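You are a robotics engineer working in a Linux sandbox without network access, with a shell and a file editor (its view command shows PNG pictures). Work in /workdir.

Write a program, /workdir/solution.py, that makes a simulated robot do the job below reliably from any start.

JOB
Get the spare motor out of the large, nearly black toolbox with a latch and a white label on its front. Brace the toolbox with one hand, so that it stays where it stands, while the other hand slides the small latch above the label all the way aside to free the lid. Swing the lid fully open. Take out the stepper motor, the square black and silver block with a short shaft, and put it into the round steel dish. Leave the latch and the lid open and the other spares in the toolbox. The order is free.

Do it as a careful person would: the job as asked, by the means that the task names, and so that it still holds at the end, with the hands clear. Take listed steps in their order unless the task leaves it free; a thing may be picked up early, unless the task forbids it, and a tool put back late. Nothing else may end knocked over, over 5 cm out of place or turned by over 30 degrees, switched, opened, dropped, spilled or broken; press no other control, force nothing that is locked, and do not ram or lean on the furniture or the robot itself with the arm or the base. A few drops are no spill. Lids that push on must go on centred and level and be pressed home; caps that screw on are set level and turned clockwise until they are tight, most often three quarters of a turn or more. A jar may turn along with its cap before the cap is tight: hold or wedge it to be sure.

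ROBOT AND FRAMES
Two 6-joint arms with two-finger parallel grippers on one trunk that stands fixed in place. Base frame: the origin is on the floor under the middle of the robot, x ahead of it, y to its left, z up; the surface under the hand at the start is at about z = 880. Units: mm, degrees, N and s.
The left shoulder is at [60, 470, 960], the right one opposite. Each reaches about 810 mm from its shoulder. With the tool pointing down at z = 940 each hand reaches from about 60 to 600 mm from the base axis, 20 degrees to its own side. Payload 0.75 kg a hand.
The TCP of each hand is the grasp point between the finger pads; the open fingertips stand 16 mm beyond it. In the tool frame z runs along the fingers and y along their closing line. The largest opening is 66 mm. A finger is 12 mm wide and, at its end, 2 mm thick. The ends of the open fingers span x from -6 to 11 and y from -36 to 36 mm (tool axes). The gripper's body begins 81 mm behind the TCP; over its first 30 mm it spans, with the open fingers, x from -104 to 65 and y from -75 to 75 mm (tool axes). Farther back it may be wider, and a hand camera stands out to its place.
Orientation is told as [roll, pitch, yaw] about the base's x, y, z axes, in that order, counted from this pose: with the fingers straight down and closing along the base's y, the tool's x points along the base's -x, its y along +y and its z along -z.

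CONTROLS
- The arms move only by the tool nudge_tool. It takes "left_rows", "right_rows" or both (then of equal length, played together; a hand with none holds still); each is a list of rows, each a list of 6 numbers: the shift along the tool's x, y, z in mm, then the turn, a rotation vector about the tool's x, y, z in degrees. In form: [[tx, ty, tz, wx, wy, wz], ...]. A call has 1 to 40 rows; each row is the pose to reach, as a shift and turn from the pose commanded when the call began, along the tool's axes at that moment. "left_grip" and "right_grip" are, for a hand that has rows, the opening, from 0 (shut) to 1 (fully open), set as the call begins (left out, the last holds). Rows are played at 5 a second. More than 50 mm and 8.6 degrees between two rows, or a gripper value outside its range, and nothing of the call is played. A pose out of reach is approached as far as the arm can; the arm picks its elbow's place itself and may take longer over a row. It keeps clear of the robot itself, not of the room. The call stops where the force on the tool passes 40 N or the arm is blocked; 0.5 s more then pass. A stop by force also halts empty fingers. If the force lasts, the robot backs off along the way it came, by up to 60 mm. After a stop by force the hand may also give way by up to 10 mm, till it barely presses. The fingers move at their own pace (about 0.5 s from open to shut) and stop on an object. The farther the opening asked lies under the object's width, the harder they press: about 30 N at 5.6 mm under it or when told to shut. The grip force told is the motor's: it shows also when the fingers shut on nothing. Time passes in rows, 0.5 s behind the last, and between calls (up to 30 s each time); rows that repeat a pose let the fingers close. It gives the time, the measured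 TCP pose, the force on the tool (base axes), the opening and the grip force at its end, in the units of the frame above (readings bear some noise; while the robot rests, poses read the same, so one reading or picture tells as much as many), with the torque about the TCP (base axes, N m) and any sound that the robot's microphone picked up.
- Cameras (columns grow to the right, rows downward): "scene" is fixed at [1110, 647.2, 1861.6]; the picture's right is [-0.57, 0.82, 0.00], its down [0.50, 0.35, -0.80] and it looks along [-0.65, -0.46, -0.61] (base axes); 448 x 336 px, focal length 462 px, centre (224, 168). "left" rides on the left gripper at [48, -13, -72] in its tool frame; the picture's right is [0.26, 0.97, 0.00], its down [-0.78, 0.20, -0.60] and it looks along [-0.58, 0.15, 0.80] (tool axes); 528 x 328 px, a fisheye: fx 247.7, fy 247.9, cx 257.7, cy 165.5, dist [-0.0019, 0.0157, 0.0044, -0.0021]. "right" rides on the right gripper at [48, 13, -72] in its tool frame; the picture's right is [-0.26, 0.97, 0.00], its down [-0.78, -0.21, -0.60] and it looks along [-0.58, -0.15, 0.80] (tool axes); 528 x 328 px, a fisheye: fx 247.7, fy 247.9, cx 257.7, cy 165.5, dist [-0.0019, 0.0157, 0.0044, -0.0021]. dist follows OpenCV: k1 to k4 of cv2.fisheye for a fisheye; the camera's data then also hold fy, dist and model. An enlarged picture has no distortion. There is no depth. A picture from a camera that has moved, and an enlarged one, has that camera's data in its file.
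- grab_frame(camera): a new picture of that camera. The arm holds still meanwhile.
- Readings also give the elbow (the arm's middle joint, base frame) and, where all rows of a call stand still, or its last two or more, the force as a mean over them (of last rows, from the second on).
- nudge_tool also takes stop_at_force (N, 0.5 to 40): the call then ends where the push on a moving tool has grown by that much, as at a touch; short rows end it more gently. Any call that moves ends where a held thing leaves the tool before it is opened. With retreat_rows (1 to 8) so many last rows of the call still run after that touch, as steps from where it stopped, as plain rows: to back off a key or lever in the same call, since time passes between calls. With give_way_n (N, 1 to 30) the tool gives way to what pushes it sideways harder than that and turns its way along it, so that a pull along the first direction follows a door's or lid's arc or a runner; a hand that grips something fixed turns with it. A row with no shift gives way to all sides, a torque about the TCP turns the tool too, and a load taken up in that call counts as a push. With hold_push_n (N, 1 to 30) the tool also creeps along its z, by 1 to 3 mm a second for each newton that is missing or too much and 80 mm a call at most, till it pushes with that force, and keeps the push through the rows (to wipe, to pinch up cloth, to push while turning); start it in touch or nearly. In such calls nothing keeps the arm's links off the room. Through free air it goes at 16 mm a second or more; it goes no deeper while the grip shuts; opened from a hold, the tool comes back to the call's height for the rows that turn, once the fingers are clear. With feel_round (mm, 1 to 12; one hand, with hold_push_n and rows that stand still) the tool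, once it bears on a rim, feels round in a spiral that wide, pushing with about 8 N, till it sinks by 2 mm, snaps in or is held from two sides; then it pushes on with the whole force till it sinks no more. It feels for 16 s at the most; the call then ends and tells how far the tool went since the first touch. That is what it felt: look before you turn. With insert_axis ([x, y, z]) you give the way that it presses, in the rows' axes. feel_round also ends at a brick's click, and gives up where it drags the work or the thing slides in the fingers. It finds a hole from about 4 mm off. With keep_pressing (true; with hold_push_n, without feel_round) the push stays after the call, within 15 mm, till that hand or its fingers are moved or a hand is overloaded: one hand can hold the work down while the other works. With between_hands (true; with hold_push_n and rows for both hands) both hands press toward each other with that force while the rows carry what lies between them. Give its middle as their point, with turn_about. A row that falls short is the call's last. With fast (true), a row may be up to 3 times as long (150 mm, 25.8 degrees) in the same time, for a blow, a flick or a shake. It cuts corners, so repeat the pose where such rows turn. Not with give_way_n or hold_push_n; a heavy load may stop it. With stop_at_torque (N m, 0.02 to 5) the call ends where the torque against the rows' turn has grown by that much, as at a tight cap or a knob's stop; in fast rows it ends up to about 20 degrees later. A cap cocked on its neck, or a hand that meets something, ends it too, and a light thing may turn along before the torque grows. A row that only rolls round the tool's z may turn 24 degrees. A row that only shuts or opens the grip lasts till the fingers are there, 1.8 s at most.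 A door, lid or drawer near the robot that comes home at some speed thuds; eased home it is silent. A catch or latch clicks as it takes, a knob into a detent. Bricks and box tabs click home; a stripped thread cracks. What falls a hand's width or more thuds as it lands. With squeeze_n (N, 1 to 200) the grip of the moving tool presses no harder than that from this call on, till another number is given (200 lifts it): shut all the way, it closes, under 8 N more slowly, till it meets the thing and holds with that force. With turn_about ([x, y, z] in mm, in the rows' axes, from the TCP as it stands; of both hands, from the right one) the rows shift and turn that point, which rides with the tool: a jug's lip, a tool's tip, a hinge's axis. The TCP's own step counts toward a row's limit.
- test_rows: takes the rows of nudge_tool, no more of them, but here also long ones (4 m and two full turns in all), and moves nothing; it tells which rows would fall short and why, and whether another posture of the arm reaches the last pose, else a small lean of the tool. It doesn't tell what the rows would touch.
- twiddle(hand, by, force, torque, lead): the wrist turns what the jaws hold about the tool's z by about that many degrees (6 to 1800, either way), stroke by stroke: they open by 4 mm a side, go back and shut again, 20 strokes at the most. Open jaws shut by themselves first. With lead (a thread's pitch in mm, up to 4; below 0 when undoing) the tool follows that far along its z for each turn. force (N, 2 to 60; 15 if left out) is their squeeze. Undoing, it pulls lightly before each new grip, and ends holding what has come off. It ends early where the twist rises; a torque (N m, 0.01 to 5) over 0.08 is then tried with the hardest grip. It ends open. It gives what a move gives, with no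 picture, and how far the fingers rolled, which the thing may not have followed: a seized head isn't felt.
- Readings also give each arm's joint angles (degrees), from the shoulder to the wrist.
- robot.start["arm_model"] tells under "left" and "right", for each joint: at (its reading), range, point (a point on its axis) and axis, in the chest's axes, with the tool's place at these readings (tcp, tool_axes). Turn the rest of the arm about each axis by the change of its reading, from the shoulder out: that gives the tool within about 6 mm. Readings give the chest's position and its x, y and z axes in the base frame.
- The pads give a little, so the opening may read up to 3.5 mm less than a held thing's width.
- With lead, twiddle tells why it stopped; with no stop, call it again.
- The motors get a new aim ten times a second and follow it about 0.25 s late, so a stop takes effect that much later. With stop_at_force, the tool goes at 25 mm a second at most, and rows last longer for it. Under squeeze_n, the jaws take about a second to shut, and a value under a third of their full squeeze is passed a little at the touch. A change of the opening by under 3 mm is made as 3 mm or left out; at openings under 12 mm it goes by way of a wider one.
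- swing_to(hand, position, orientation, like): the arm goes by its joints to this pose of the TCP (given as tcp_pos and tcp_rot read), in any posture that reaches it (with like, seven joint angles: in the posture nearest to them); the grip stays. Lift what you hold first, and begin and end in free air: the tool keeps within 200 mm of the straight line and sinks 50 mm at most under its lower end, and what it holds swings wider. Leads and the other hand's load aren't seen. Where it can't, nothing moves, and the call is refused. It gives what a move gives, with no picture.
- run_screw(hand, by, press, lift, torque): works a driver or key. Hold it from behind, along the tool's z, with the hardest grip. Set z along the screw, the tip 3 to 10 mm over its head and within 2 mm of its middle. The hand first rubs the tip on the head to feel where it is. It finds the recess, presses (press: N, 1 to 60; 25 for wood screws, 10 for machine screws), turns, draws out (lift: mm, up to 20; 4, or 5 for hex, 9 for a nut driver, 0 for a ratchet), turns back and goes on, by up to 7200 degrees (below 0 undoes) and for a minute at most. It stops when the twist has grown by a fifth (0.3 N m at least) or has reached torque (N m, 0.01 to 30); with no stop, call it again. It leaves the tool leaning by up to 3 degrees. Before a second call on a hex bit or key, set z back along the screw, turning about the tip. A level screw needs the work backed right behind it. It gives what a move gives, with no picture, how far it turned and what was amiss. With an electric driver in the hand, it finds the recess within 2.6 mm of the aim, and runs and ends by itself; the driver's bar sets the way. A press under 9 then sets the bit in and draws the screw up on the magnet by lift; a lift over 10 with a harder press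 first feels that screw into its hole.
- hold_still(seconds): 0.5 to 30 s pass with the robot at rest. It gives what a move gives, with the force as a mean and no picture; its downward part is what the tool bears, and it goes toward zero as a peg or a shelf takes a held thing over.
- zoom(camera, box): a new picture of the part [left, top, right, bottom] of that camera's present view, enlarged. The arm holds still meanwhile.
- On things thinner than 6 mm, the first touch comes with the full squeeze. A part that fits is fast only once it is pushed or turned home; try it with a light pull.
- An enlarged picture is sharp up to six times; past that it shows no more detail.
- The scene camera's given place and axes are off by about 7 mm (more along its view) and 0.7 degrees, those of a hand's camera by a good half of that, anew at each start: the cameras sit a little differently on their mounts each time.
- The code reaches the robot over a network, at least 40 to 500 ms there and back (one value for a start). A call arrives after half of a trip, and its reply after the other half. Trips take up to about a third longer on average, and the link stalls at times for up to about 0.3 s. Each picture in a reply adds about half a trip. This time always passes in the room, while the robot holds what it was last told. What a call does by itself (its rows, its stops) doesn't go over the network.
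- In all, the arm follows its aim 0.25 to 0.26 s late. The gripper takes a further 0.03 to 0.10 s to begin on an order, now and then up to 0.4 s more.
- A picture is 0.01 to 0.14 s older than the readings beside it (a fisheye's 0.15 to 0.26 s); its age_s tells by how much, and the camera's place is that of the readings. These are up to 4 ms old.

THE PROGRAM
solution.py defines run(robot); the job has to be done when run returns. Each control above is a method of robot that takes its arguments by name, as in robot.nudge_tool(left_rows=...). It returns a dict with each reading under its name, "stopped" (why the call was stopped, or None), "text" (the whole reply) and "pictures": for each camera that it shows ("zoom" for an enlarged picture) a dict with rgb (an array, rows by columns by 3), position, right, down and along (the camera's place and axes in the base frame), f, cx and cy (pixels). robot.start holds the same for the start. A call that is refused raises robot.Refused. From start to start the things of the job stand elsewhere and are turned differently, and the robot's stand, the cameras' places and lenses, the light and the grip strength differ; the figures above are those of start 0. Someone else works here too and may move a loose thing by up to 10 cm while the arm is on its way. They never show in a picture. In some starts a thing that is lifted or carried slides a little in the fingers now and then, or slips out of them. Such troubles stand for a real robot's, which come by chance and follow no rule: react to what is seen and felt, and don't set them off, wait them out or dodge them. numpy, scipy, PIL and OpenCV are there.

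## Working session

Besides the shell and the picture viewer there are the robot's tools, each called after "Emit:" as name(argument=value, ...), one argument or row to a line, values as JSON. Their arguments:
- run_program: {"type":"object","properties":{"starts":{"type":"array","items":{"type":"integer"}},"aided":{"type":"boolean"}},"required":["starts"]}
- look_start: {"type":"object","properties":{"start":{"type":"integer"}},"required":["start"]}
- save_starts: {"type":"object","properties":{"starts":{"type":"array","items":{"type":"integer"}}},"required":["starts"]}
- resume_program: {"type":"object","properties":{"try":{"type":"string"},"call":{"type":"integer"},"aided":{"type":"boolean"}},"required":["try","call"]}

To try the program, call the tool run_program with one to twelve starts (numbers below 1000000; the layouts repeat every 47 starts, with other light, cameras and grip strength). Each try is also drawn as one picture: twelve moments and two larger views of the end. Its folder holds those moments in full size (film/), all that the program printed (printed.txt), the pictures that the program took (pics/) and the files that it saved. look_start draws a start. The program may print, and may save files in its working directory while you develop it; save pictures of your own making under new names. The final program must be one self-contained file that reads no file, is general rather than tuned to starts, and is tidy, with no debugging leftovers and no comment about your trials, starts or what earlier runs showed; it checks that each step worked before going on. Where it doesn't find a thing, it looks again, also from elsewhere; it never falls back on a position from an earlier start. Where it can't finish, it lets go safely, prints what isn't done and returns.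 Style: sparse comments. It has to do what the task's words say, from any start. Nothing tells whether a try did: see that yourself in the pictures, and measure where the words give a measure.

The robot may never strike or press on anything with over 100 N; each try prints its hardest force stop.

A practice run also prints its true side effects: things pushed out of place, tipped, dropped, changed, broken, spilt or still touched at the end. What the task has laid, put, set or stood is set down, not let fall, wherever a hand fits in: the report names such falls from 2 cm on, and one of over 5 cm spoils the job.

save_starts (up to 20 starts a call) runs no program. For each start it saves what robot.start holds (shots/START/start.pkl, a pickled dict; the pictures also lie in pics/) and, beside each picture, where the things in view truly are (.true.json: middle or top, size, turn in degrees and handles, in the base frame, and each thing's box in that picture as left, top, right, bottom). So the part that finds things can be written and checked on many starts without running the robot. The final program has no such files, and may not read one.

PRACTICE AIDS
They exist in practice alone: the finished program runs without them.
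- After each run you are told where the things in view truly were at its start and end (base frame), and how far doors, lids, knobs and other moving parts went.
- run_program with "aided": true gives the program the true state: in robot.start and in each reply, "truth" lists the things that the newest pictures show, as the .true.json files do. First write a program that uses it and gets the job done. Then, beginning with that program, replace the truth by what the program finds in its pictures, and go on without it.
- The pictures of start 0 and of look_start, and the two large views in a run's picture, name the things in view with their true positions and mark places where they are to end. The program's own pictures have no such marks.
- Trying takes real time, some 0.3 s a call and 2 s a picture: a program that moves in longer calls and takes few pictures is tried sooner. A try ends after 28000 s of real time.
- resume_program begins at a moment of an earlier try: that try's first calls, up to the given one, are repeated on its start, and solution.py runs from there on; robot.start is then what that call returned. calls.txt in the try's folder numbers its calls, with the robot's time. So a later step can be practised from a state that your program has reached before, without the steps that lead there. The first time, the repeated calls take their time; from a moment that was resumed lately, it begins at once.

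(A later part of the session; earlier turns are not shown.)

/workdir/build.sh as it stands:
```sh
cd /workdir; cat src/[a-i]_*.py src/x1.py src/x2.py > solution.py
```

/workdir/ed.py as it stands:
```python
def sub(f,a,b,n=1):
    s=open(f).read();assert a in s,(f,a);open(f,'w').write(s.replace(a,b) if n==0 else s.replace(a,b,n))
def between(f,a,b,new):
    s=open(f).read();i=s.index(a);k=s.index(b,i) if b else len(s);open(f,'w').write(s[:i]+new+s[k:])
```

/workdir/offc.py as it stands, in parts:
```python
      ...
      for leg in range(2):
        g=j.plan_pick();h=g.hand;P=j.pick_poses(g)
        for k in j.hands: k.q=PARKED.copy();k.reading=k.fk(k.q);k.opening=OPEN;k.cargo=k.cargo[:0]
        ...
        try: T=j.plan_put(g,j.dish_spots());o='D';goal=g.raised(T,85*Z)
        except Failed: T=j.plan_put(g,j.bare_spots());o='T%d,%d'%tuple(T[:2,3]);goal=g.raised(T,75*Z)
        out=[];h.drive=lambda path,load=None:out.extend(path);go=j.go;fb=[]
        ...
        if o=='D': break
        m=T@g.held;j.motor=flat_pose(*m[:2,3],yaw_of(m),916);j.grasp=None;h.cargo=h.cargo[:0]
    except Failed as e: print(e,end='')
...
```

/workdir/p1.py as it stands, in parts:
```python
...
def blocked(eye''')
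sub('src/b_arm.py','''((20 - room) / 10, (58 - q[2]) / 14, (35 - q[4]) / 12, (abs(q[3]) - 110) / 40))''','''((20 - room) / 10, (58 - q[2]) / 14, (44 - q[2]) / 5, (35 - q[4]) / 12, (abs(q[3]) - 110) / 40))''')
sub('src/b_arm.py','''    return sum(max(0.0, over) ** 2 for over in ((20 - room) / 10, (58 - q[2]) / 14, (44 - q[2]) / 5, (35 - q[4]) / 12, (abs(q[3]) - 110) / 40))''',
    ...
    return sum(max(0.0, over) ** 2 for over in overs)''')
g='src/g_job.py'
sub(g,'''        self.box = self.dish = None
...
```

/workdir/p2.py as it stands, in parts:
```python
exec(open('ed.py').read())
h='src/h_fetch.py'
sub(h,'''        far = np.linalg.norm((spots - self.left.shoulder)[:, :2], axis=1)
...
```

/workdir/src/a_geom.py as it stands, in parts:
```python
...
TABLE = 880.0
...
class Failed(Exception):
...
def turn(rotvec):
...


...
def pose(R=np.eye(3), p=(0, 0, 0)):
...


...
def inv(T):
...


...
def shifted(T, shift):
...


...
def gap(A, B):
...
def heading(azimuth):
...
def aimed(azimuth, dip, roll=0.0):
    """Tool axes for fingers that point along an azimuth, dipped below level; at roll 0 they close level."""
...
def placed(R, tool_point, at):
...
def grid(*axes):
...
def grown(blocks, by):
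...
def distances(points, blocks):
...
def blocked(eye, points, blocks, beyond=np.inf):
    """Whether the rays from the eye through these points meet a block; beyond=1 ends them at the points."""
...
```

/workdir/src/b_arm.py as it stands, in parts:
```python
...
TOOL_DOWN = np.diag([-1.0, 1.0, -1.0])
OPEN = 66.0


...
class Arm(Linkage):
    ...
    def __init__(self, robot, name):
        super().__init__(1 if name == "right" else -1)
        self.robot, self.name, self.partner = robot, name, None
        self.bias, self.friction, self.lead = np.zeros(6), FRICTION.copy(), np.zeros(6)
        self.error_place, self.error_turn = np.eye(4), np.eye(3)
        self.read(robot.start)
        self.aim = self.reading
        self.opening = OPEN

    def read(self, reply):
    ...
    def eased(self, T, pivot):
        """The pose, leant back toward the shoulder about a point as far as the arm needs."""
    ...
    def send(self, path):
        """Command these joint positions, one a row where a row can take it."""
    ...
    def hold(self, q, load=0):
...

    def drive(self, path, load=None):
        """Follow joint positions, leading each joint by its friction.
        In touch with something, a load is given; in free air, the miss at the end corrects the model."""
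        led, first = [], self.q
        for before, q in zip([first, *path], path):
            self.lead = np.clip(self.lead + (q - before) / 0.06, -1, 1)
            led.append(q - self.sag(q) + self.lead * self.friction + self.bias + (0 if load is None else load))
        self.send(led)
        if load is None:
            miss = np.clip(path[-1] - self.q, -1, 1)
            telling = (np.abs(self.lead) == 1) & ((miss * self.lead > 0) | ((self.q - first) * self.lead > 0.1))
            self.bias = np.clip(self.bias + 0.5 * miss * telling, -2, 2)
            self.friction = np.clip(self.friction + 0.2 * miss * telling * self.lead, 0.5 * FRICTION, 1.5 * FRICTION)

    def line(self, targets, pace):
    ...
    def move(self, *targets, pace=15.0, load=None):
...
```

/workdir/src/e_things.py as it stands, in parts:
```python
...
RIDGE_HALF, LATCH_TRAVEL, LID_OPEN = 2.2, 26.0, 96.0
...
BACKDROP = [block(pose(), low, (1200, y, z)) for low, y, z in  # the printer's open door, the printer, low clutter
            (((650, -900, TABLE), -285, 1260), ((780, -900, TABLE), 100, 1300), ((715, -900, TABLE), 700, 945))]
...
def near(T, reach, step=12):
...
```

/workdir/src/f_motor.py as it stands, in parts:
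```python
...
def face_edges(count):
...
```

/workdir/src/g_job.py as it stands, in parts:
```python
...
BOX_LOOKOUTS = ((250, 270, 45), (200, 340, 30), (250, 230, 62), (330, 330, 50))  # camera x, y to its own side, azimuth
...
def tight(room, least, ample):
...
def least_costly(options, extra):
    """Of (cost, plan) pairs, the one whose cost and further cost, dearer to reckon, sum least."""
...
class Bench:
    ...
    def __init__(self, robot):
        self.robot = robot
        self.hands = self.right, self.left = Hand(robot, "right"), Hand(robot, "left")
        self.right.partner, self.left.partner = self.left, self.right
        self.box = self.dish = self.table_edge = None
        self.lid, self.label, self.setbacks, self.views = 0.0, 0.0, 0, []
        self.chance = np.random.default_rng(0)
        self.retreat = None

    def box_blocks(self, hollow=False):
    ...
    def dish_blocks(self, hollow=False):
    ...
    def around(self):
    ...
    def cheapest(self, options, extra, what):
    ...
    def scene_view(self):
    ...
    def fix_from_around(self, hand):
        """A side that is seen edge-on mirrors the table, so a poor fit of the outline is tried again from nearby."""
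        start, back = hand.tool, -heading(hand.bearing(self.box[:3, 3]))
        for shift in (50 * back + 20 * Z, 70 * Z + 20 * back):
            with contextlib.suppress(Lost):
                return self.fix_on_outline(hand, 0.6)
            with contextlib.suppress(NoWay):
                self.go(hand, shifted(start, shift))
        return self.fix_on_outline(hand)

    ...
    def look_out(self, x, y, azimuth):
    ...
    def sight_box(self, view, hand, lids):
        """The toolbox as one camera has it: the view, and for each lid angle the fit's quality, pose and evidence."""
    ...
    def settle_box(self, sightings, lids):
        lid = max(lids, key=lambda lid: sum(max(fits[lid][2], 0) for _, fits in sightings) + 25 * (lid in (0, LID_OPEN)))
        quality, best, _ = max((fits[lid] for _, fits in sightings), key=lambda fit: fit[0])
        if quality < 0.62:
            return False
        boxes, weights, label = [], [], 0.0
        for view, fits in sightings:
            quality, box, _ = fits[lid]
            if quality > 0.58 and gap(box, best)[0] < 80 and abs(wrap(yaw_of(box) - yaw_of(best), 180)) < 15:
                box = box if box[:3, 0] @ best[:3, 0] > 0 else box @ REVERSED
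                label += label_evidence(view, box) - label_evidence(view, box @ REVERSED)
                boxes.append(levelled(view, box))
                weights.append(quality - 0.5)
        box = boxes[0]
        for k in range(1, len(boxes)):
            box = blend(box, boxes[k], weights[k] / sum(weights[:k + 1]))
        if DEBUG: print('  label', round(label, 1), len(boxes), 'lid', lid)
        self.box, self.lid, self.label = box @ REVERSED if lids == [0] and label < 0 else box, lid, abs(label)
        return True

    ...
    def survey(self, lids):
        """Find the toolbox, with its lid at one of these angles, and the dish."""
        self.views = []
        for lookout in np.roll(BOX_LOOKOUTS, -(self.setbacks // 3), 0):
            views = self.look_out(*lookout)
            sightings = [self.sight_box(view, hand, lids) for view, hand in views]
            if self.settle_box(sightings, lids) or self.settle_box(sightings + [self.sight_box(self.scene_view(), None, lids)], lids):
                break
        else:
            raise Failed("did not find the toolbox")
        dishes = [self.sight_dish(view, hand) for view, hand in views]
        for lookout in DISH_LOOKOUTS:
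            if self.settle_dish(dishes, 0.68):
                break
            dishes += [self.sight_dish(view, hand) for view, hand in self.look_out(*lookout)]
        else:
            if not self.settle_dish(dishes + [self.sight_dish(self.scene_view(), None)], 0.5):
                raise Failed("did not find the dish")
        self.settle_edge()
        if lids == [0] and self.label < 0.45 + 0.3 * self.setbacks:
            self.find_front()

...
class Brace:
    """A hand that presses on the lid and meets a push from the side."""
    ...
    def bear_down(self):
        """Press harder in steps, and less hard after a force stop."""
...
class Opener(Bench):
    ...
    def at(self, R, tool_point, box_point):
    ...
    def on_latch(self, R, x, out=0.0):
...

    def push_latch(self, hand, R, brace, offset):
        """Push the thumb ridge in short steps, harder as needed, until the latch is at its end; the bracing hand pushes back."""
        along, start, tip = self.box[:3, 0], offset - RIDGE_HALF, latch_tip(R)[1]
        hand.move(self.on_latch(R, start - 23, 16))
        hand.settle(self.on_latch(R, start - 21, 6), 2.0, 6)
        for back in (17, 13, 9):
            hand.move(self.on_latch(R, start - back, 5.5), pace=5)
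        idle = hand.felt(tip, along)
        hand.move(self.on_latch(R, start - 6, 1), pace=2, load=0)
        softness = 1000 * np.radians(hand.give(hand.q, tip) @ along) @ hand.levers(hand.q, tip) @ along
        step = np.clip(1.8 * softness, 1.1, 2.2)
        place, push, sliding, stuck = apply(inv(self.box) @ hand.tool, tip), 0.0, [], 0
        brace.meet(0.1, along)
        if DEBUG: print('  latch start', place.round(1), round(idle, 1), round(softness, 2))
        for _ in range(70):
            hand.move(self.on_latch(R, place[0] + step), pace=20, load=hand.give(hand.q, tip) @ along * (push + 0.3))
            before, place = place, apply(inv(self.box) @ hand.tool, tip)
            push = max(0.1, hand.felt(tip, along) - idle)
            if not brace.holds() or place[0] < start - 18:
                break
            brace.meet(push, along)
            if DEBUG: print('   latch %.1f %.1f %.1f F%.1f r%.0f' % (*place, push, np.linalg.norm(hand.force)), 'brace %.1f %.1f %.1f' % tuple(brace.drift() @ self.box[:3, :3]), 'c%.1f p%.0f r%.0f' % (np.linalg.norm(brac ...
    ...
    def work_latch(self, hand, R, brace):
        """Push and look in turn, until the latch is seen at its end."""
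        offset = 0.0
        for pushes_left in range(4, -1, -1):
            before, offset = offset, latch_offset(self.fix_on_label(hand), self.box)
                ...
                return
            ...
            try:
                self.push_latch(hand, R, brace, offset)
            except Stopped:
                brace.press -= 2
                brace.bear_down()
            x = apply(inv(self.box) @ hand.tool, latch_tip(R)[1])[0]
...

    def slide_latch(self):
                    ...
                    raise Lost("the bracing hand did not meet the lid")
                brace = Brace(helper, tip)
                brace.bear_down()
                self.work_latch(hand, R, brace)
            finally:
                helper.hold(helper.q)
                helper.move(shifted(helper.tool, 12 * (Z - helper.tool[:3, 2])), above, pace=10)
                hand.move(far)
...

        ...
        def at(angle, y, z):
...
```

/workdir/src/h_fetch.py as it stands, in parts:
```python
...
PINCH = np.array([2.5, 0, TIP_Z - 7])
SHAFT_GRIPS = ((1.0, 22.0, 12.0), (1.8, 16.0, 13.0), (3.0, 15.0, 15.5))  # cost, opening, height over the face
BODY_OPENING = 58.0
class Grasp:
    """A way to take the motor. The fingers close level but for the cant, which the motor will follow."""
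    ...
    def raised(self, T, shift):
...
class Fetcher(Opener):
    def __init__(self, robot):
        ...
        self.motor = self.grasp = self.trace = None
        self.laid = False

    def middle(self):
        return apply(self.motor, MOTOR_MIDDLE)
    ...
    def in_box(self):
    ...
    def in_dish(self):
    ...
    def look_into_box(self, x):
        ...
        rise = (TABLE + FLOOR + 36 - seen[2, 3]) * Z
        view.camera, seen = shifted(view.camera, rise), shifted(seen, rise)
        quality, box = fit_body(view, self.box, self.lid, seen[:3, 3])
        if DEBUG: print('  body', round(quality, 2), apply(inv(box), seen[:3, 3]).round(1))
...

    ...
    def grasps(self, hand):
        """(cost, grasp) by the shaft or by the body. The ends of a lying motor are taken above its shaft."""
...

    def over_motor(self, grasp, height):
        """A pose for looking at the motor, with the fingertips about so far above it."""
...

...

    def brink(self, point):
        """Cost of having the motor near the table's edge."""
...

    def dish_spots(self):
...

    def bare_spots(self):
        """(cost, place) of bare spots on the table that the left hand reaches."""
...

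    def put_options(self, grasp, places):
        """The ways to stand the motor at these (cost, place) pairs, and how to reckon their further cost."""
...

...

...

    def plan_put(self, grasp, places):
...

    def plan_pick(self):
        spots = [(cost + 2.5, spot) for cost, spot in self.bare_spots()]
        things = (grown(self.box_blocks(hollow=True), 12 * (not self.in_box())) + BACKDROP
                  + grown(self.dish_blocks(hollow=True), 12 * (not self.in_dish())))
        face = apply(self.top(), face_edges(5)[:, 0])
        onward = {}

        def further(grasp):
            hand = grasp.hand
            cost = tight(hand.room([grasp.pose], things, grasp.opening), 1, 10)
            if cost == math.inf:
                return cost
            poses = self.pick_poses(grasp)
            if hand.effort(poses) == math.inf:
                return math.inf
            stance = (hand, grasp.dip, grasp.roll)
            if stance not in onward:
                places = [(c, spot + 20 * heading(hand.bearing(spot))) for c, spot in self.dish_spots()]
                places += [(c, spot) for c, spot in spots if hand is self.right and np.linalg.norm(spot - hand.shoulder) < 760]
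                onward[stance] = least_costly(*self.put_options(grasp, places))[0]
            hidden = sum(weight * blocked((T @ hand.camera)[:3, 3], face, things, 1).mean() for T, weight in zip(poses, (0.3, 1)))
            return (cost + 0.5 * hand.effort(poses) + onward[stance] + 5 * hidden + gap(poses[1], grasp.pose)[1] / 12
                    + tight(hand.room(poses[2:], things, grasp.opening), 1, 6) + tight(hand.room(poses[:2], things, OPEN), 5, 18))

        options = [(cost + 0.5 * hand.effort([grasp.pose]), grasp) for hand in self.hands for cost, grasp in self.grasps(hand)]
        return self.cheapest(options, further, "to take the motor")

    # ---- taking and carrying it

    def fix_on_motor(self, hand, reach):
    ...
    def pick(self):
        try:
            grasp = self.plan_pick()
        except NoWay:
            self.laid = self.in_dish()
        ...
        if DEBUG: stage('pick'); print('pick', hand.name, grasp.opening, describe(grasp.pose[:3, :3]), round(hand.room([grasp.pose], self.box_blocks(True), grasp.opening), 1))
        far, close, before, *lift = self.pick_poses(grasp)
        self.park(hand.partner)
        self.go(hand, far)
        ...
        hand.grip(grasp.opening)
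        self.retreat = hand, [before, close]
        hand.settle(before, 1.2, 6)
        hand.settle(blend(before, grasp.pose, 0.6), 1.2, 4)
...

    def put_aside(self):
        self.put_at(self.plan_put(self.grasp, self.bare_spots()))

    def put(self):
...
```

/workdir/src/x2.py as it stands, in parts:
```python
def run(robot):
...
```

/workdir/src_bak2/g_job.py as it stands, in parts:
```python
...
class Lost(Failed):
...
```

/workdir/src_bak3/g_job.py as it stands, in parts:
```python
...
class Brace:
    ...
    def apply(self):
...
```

```bash
cd /workdir && cat > /tmp/e.py <<'EOF'
exec(open('ed.py').read())
g='src/g_job.py';h='src/h_fetch.py';b='src/b_arm.py'
# resume after a phantom stop
sub(b,"OPEN = 66.0\n","OPEN, STRETCHED = 66.0, 52.0\n")
sub(b,"        self.opening = OPEN\n","        self.opening, self.pressing = OPEN, False\n")
sub(b,'''    def drive(self, path, load=None):
        """Follow joint positions, leading each joint by its friction.
        In touch with something, a load is given; in free air, the miss at the end corrects the model."""''','''    def drive(self, path, load=None, resumes=2):
        """Follow joint positions, leading each joint by its friction.
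        In touch with something, a load is given; in free air, the miss at the end corrects the model.
        A stretched arm reads its own friction as a large force, so it goes on after such a stop."""''')
sub(b,'''        self.send(led)
''','''        try:
            self.send(led)
        except Stopped as stop:
            if not resumes or self.q[2] > STRETCHED or self.partner.pressing or "force" not in str(stop):
                raise
            return self.drive(path[np.abs(path - self.q).max(1).argmin():], load, resumes - 1)
''')
sub(g,'''                brace = Brace(helper, tip)
''','''                brace, helper.pressing = Brace(helper, tip), True
''')
sub(g,'''                helper.hold(helper.q)
''','''                helper.pressing = False
                with contextlib.suppress(Stopped):
                    helper.hold(helper.q)
''')
# deeper after a slip
sub(g,"def push_latch(self, hand, R, brace, offset):","def push_latch(self, hand, R, brace, offset, deeper):")
sub(g,"hand.move(self.on_latch(R, start - 6, 1), pace=2, load=0)","hand.move(self.on_latch(R, start - 6, 1 - deeper), pace=2, load=0)")
sub(g,"hand.move(self.on_latch(R, place[0] + step), pace=20,","hand.move(self.on_latch(R, place[0] + step, -deeper), pace=20,")
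sub(g,'''        """Push and look in turn, until the latch is seen at its end."""
        offset = 0.0
        for pushes_left in range(4, -1, -1):''','''        """Push and look in turn, until the latch is seen at its end. After a slip the fingertip is set deeper."""
        offset = deeper = 0.0
        for pushes_left in range(6, -1, -1):''')
sub(g,'''                self.push_latch(hand, R, brace, offset)
''','''                self.push_latch(hand, R, brace, offset, deeper)
                deeper = min(deeper + 1, 2)
''')
sub(g,'''                brace.press -= 2
                brace.bear_down()''','''                brace.press -= 1
                brace.bear_down()''')
# lookouts for the outline
sub(g,'''        for shift in (50 * back + 20 * Z, 70 * Z + 20 * back):''','''        aside = np.cross(Z, back)
        for shift in (50 * back + 20 * Z, 70 * Z + 20 * back, *(80 * k * aside + 30 * (back + Z) for k in (1, -1))):''')
# lid state
sub(g,"+ 25 * (lid in (0, LID_OPEN)))","+ {0: 25, LID_OPEN: 45}.get(lid, 0))")
between(g,'''        """Find the toolbox, with its lid at one of these angles''',"        dishes = [self.sight_dish",'''        """Find the toolbox, with its lid at one of these angles, and the dish. Any but the first angle is checked from all lookouts."""
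        self.views, self.spots, sightings = [], None, []
        for k, lookout in enumerate(np.roll(BOX_LOOKOUTS, -(self.setbacks // 3), 0)):
            views = self.look_out(*lookout)
            sightings += [self.sight_box(view, hand, lids) for view, hand in views]
            found = self.settle_box(sightings, lids)
            if k == 0 and not (found and self.lid == lids[0]):
                sightings.append(self.sight_box(self.scene_view(), None, lids))
                found = self.settle_box(sightings, lids)
            if found and self.lid == lids[0]:
                break
        if not found:
            raise Failed("did not find the toolbox")
''')
sub(g,"self.box = self.dish = self.table_edge = None","self.box = self.dish = self.table_edge = self.spots = None")
# motor: height sanity
sub(h,'''        view.camera, seen = shifted(view.camera, rise), shifted(seen, rise)
''','''        if abs(rise[2]) > 28:
            raise Lost("the motor is not in the toolbox")
        view.camera, seen = shifted(view.camera, rise), shifted(seen, rise)
''')
between(h,"    def over_motor(self","    def brink(",'''    def over_motor(self, grasp, height, roll=0):
        """A pose for looking at the motor, with the fingertips about so far above it."""
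        distance, top, R = 88 + height / -grasp.pose[2, 2], self.top()[:3, 3], grasp.pose[:3, :3] @ turn(roll * Z)
        return grasp.hand.eased(placed(R, np.array([48 - 0.24 * distance, 0, distance - 72]), top), top)

    def plan_looks(self, grasp, things):
        """The cost, and two poses to look at the motor from: turned as for the grasp, or rolled where a wall would hide it."""
        hand, face = grasp.hand, apply(self.top(), face_edges(5)[:, 0])

        def further(poses):
            effort = hand.effort([*poses, grasp.pose])
            if effort == math.inf:
                return effort
            hidden = sum(weight * blocked((T @ hand.camera)[:3, 3], face, things, 1).mean() for T, weight in zip(poses, (0.3, 1)))
            return 0.3 * effort + 7 * hidden + tight(hand.room(poses, things, OPEN), 5, 18)

        rolls = (0, -45, 45, -85, 85) if self.in_box() else (0,)
        return least_costly([((roll / 60) ** 2, [self.over_motor(grasp, height, roll) for height in (125, 70)]) for roll in rolls], further)

    def pick_poses(self, grasp):
        """Two poses on the way to the grasp, and those of the lift."""
        T, inward = grasp.pose, np.zeros(3)
        if self.in_box():
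            inward = np.r_[0.3 * (apply(self.box, (math.copysign(58, apply(inv(self.box), self.middle())[0]), 0, 0)) - self.middle())[:2], 0]
        heights = (45, 80, 112) if self.in_box() else (45, 75) if self.in_dish() else (50,)
        return [self.over_motor(grasp, 70), shifted(T, -28 * T[:3, 2]), shifted(T, 16 * Z),
                *(grasp.raised(T, height * Z + inward) for height in heights)]

''')
between(h,"    def bare_spots(self","    def put_options(",'''    def handover(self, spot, things):
        """Cost for the left hand of taking the motor from this spot, with some reach to spare."""
        hand, options = self.left, []
        bearing = hand.bearing(spot)
        for dip, (aside, roll) in itertools.product(range(90, 44, -5), ((0, 0), (-30, 180), (30, 180))):
            T = placed(aimed(bearing + aside, dip, roll), PINCH, spot + 48 * Z)
            options.append((((90 - dip) / 32) ** 2 + 0.7 * hand.effort([shifted(T, 10 * heading(bearing) + 25 * Z)]), T))
        return least_costly(options, lambda T: tight(hand.room([T], things, SHAFT_GRIPS[0][1]), 14, 34))[0]

    def bare_spots(self):
        """(cost, place) of bare spots on the table that the left hand reaches."""
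        if self.spots is None:
            spots, things = grid(np.arange(self.table_edge + 45, 560, 20), np.arange(-200, 370, 20), [TABLE]), self.box_blocks() + self.around()
            patch = near(pose(), 55, 11) - TABLE * Z
            patches = np.maximum(spots[:, None] + patch, (self.table_edge + 20, -np.inf, 0))
            wood = np.max([view.at(view.woody, patches, 0) for view in self.views], 0).mean(1)
            costs = [tight(room, 42, 125) + 30 * (1 - share) + self.brink(spot)
                     for spot, share, room in zip(spots, wood, distances(spots + 20 * Z, things))]
            self.spots = [(cost + self.handover(spot, things), spot) for cost, spot in zip(costs, spots) if cost < 9]
        return [(cost, spot) for cost, spot in self.spots if cost < 14]

''')
between(h,"    def plan_pick(self","    # ---- taking and carrying",'''    def plan_pick(self):
        """A grasp, and the poses to look from before it."""
        things = (grown(self.box_blocks(hollow=True), 12 * (not self.in_box())) + BACKDROP
                  + grown(self.dish_blocks(hollow=True), 12 * (not self.in_dish())))

        @functools.lru_cache(None)
        def onward(hand, dip, roll):
            grasp = Grasp(hand, self.motor, SHAFT_GRIPS[0][1], self.top()[:3, 3] + 12 * Z, 0, dip, roll)
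            places = [(cost, spot + 20 * heading(hand.bearing(spot))) for cost, spot in self.dish_spots()]
            if hand is self.right:
                places += [(cost + 2.5 + 3 * self.relays, spot) for cost, spot in self.bare_spots() if math.dist(spot, hand.shoulder) < 760]
            return least_costly(*self.put_options(grasp, places))[0]

        def further(grasp):
            hand = grasp.hand
            cost = tight(hand.room([grasp.pose], things, grasp.opening), 1, 10)
            if cost == math.inf:
                return cost
            poses = self.pick_poses(grasp)
            if hand.effort(poses) == math.inf:
                return math.inf
            return (cost + 0.3 * hand.effort(poses) + gap(poses[0], grasp.pose)[1] / 12 + onward(hand, grasp.dip, grasp.roll)
                    + tight(hand.room(poses, things, grasp.opening), 1, 6) + self.plan_looks(grasp, things)[0])

        options = [(cost + 0.5 * hand.effort([grasp.pose]), grasp) for hand in self.hands for cost, grasp in self.grasps(hand)]
        grasp = self.cheapest(options, further, "to take the motor")
        return grasp, self.plan_looks(grasp, things)[1]

''')
sub(h,"            grasp = self.plan_pick()\n","            grasp, (far, close) = self.plan_pick()\n")
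sub(h,"        far, close, before, *lift = self.pick_poses(grasp)\n","        above, before, *lift = self.pick_poses(grasp)\n")
sub(h,'''        self.retreat = hand, [before, close]
''','''        if gap(close, above)[1] > 20:
            hand.move(above, pace=12)
        self.retreat = hand, [before, above]
''')
sub(h,"        self.laid = False\n\n    def middle","        self.laid, self.relays = False, 0\n\n    def middle")
sub(h,'''    def put_aside(self):
''','''    def put_aside(self):
        self.relays += 1
''')
EOF
python3 /tmp/e.py && sh build.sh && sed -i 's/g=j.plan_pick();h=g.hand;/t0=time.time();g,L=j.plan_pick();t0=time.time()-t0;h=g.hand;print("[%.0fs roll %d]"%(t0,gap(L[1],j.pick_poses(g)[0])[1]),end="");/; s/j.grasp=None;h.cargo=h.cargo\[:0\]/j.grasp=None;j.relays+=1;h.cargo=h.cargo[:0]/' offc.py && (python3 offc.py 45 2 25 38 > /tmp/a1 & python3 offc.py 1 0 7 33 > /tmp/a2; wait); cat /tmp/a1 /tmp/a2
```

```text
45 [29s roll 0]r 22 90 T256,-177  n14 z145 e45 r39 0s; [62s roll 0]l 22 50 D  n27 z95 e14 r25 2s; 
2 [30s roll 0]r 22 90 T277,-158  n10 z142 e65 r32 0s; [29s roll 0]l 22 55 D  n21 z96 e35 r20 1s; 
25 [24s roll 0]r 22 90 T267,-140  n10 z115 e64 r21 0s; [15s roll 0]l 22 60 D  n15 z96 e32 r28 0s; 
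38 [8s roll 84]r 15 75 D  n15 z145 e88 r37 1s; 
1 [23s roll 0]r 22 90 T292,0  n14 z145 e75 r40 0s; [5s roll 0]l 58 75 D  n17 z98 e84 r36 1s; 
0 [39s roll 44]r 22 55 D  n21 z145 e109 r37 0s; 
7 [32s roll 0]l 16 75 D  n17 z145 e108 r34 1s; 
33 [36s roll 45]r 16 60 D  n27 z142 e94 r36 1s; 
```

```bash
cd /workdir && cat > /tmp/e.py <<'EOF'
exec(open('ed.py').read())
h='src/h_fetch.py'
between(h,"\n        @functools.lru_cache(None)\n        def onward","        def further(grasp):",'''        onward = {}

        def way_on(grasp):
            hand, stance = grasp.hand, (grasp.hand, grasp.dip, grasp.roll, grasp.opening == BODY_OPENING)
            if stance not in onward:
                places = [(cost, spot + 20 * heading(hand.bearing(spot))) for cost, spot in self.dish_spots()]
                onward[stance] = least_costly(*self.put_options(grasp, places))[0]
                if hand is self.right and onward[stance] > 3:
                    relay = 2.5 + 3 * self.relays + least_costly(*self.put_options(grasp, self.bare_spots(grasp)[:25]))[0]
                    onward[stance] = min(onward[stance], relay)
            return onward[stance]

''')
sub(h,"onward(hand, grasp.dip, grasp.roll)","way_on(grasp)")
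sub(h,'''    def bare_spots(self):
        """(cost, place) of bare spots on the table that the left hand reaches."""''','''    def bare_spots(self, grasp):
        """(cost, place) of bare spots on the table that both this grasp and the left hand reach, best first."""''')
sub(h,'''        return [(cost, spot) for cost, spot in self.spots if cost < 14]
''','''        reach = 590 + 200 * math.cos(math.radians(grasp.dip - 22))
        spots = [(cost + (max(0.0, math.dist(spot, grasp.hand.shoulder) - reach + 130) / 45) ** 2, cost, spot) for cost, spot in self.spots]
        return [(cost, spot) for _, cost, spot in sorted(spots, key=lambda spot: spot[0]) if cost < 14]
''')
sub(h,"self.plan_put(self.grasp, self.bare_spots())","self.plan_put(self.grasp, self.bare_spots(self.grasp)[:120])")
EOF
python3 /tmp/e.py && sh build.sh && sed -i 's/j.bare_spots()/j.bare_spots(g)[:120]/' offc.py && python3 -c "
import cProfile,pstats,sys
sys.argv=['x','45','0']
cProfile.run(open('offc.py').read(),'/tmp/prof')
pstats.Stats('/tmp/prof').sort_stats('cumtime').print_stats(24)" | cut -c1-130
```

```text
45 [36s roll 0]r 22 90 T256,-177  n14 z145 e45 r39 0s; [85s roll 0]l 22 50 D  n27 z95 e14 r25 2s; 
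0 [39s roll 44]r 22 55 D  n21 z145 e109 r37 0s; 
Tue Dec 29 03:27:59 2026    /tmp/prof

         92789361 function calls (88917956 primitive calls) in 163.768 seconds

   Ordered by: cumulative time
   List reduced from 2562 to 24 due to restriction <24>

   ncalls  tottime  percall  cumtime  percall filename:lineno(function)
    517/1    0.044    0.000  163.786  163.786 {built-in method builtins.exec}
        3    0.023    0.008  160.481   53.494 <string>:1837(plan_pick)
        7    0.003    0.000  157.180   22.454 <string>:1106(cheapest)
  4614/10    0.086    0.000  157.167   15.717 <string>:1061(least_costly)
    19670    0.082    0.000  157.045    0.008 <string>:1853(further)
928428/334806    0.455    0.000  123.525    0.000 {built-in method builtins.min}
    44851    0.040    0.000   97.033    0.002 <string>:669(room)
   116241    0.107    0.000   96.936    0.001 <string>:670(<genexpr>)
    72864    1.366    0.000   96.352    0.001 <string>:660(clearance)
    84953   17.113    0.000   87.323    0.001 <string>:118(distances)
  5034672   54.526    0.000   54.526    0.000 {method 'reduce' of 'numpy.ufunc' objects}
     4014    0.051    0.000   42.054    0.010 <string>:1766(plan_looks)
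     4011    0.021    0.000   41.548    0.010 <string>:1843(way_on)
  2386636    1.021    0.000   39.036    0.000 {method 'max' of 'numpy.ndarray' objects}
    47817    1.631    0.000   37.356    0.001 <string>:300(eased)
   643201    1.625    0.000   34.045    0.000 <string>:295(effort)
     6886    0.053    0.000   33.482    0.005 <string>:1823(further)
     5523    0.033    0.000   26.428    0.005 <string>:1770(further)
   525987    0.384    0.000   26.243    0.000 <string>:304(<lambda>)
   831018    0.710    0.000   24.762    0.000 <string>:292(posture)
   832724   11.610    0.000   17.684    0.000 <string>:216(ik)
    20879    0.163    0.000   17.408    0.001 <string>:1761(over_motor)
```

```bash
cd /workdir && cat > /tmp/e.py <<'EOF'
exec(open('ed.py').read())
between('src/a_geom.py',"def distances(","def cheapest_way",'''def distances(points, blocks):
    points, least = np.ascontiguousarray(np.transpose(points)), np.full(len(points), np.inf)
    for frame, half in blocks:
        d = np.abs(frame[:3, :3] @ points + frame[:3, 3:]) - half[:, None]
        least = np.minimum(least, np.sqrt(np.square(np.maximum(d, 0)).sum(0)) + np.minimum(d.max(0), 0))
    return least


''')
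EOF
python3 /tmp/e.py && sh build.sh && (python3 offc.py $(seq 0 23) > /tmp/a1 & python3 offc.py $(seq 24 46) > /tmp/a2; wait); cat /tmp/a1 /tmp/a2
```

```text
0 [18s roll 44]r 22 55 D  n21 z145 e109 r37 0s; 
1 [11s roll 0]r 22 90 T292,0  n14 z145 e75 r40 0s; [3s roll 0]l 58 90 D  n21 z96 e84 r36 0s; 
2 [13s roll 0]r 22 90 T277,-158  n10 z142 e65 r32 0s; [23s roll 0]l 22 55 D  n21 z96 e35 r20 0s; 
3 [6s roll 0]r 16 75 T344,15  n11 z145 e85 r39 0s; [2s roll 0]l 58 85 D  n14 z95 e85 r33 0s; 
4 [20s roll 0]l 22 90 D  n14 z145 e119 r40 0s; 
5 [3s roll 0]r 16 50 T344,12  n12 z145 e85 r40 0s; [2s roll 0]l 58 85 D  n12 z95 e85 r37 0s; 
6 [15s roll 45]r 16 60 D  n18 z143 e88 r38 0s; 
7 [15s roll 0]l 16 75 D  n17 z145 e108 r34 0s; 
8 [8s roll 0]l 16 75 D  n15 z145 e238 r42 0s; 
9 [9s roll 44]r 22 55 T343,117  n19 z144 e85 r34 0s; [1s roll 0]l 58 90 D  n12 z95 e88 r38 0s; 
10 [9s roll 45]r 22 60 T343,57  n15 z145 e85 r46 0s; [2s roll 0]l 58 90 D  n20 z96 e87 r38 0s; 
11 [18s roll 0]r 22 70 T344,59  n21 z144 e81 r33 0s; [2s roll 0]l 58 90 D  n14 z96 e87 r38 0s; 
12 [4s roll 0]l 22 90 D  n17 z145 e72 r40 0s; 
13 [20s roll 0]r 22 80 T275,0  n27 z144 e65 r34 0s; [4s roll 0]l 58 85 D  n11 z95 e68 r34 0s; 
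14 [14s roll 0]r 22 55 T295,116  n14 z144 e85 r33 0s; [1s roll 0]l 58 90 D  n11 z96 e88 r29 0s; 
15 [22s roll 0]l 16 75 D  n14 z145 e162 r37 0s; 
16 [18s roll 0]r 22 80 T295,40  n18 z145 e85 r41 0s; [2s roll 0]l 58 90 D  n12 z96 e84 r38 0s; 
17 [5s roll 0]r 16 50 D  n14 z144 e178 r36 0s; 
18 [4s roll 0]r 15 70 T334,34  n12 z145 e125 r39 0s; [2s roll 0]l 58 90 D  n20 z96 e126 r38 0s; 
19 [23s roll 0]r 22 70 D  n12 z145 e171 r37 0s; 
20 [8s roll 0]l 16 75 D  n14 z145 e117 r44 0s; 
21 [3s roll 0]l 16 50 D  n22 z145 e92 r34 0s; 
22 [12s roll 0]l 16 75 D  n14 z145 e119 r38 0s; 
23 [18s roll 0]r 22 70 T294,79  n23 z145 e84 r34 0s; [2s roll 0]l 58 90 D  n17 z96 e86 r38 0s; 
24 [19s roll 0]r 22 75 T340,56  n12 z145 e84 r43 0s; [2s roll 0]l 58 90 D  n18 z96 e82 r38 0s; 
25 [12s roll 0]r 22 90 T267,-140  n10 z115 e64 r21 0s; [12s roll 0]l 22 60 D  n15 z96 e32 r28 0s; 
26 [8s roll 0]r 16 75 T295,20  n12 z145 e85 r39 0s; [2s roll 0]l 58 90 D  n19 z96 e85 r38 0s; 
27 [7s roll 0]l 16 75 D  n15 z145 e160 r37 0s; 
28 [18s roll 0]r 22 75 T295,60  n20 z142 e85 r29 0s; [2s roll 0]l 58 90 D  n14 z96 e85 r38 0s; 
29 [20s roll 43]r 22 70 T274,79  n24 z144 e64 r33 0s; [2s roll 0]l 58 90 D  n11 z96 e68 r33 0s; 
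30 [24s roll 45]r 22 60 D  n25 z145 e100 r26 0s; 
31 [14s roll 44]r 22 85 T345,-18  n22 z143 e85 r32 0s; [5s roll 0]l 22 75 D  n11 z95 e83 r36 0s; 
32 [11s roll 0]r 22 90 T296,-18  n13 z145 e85 r34 0s; [4s roll 0]l 58 80 D  n12 z96 e84 r37 0s; 
33 [15s roll 45]r 16 60 D  n27 z142 e94 r36 0s; 
34 [4s roll 45]r 16 50 T353,116  n12 z145 e144 r36 0s; [1s roll 0]l 58 90 D  n14 z96 e144 r33 0s; 
35 [5s roll 0]l 22 90 D  n12 z145 e130 r42 0s; 
36 [22s roll 0]r 22 80 T275,40  n15 z145 e64 r40 0s; [4s roll 0]l 58 90 D  n12 z96 e67 r38 0s; 
37 [17s roll 85]l 22 85 D  n20 z115 e117 r29 0s; 
38 [3s roll 84]r 15 75 D  n15 z145 e88 r37 0s; 
39 [3s roll 45]l 22 60 D  n20 z144 e122 r40 0s; 
40 [11s roll 0]l 16 75 D  n15 z145 e113 r40 0s; 
41 [2s roll 0]l 22 70 D  n19 z144 e96 r38 0s; 
42 [7s roll 0]r 16 55 T292,137  n12 z145 e84 r44 0s; [1s roll 0]l 58 85 D  n16 z95 e86 r33 0s; 
43 [9s roll 0]r 22 90 D  n23 z145 e115 r36 0s; 
44 [6s roll 0]r 16 75 T345,20  n11 z145 e85 r37 0s; [2s roll 0]l 58 85 D  n12 z95 e88 r33 0s; 
45 [16s roll 0]r 22 90 T256,-177  n14 z145 e45 r39 0s; [41s roll 0]l 22 50 D  n27 z95 e14 r25 1s; 
46 [3s roll 0]r 16 70 D  n11 z141 e143 r35 0s; 
```

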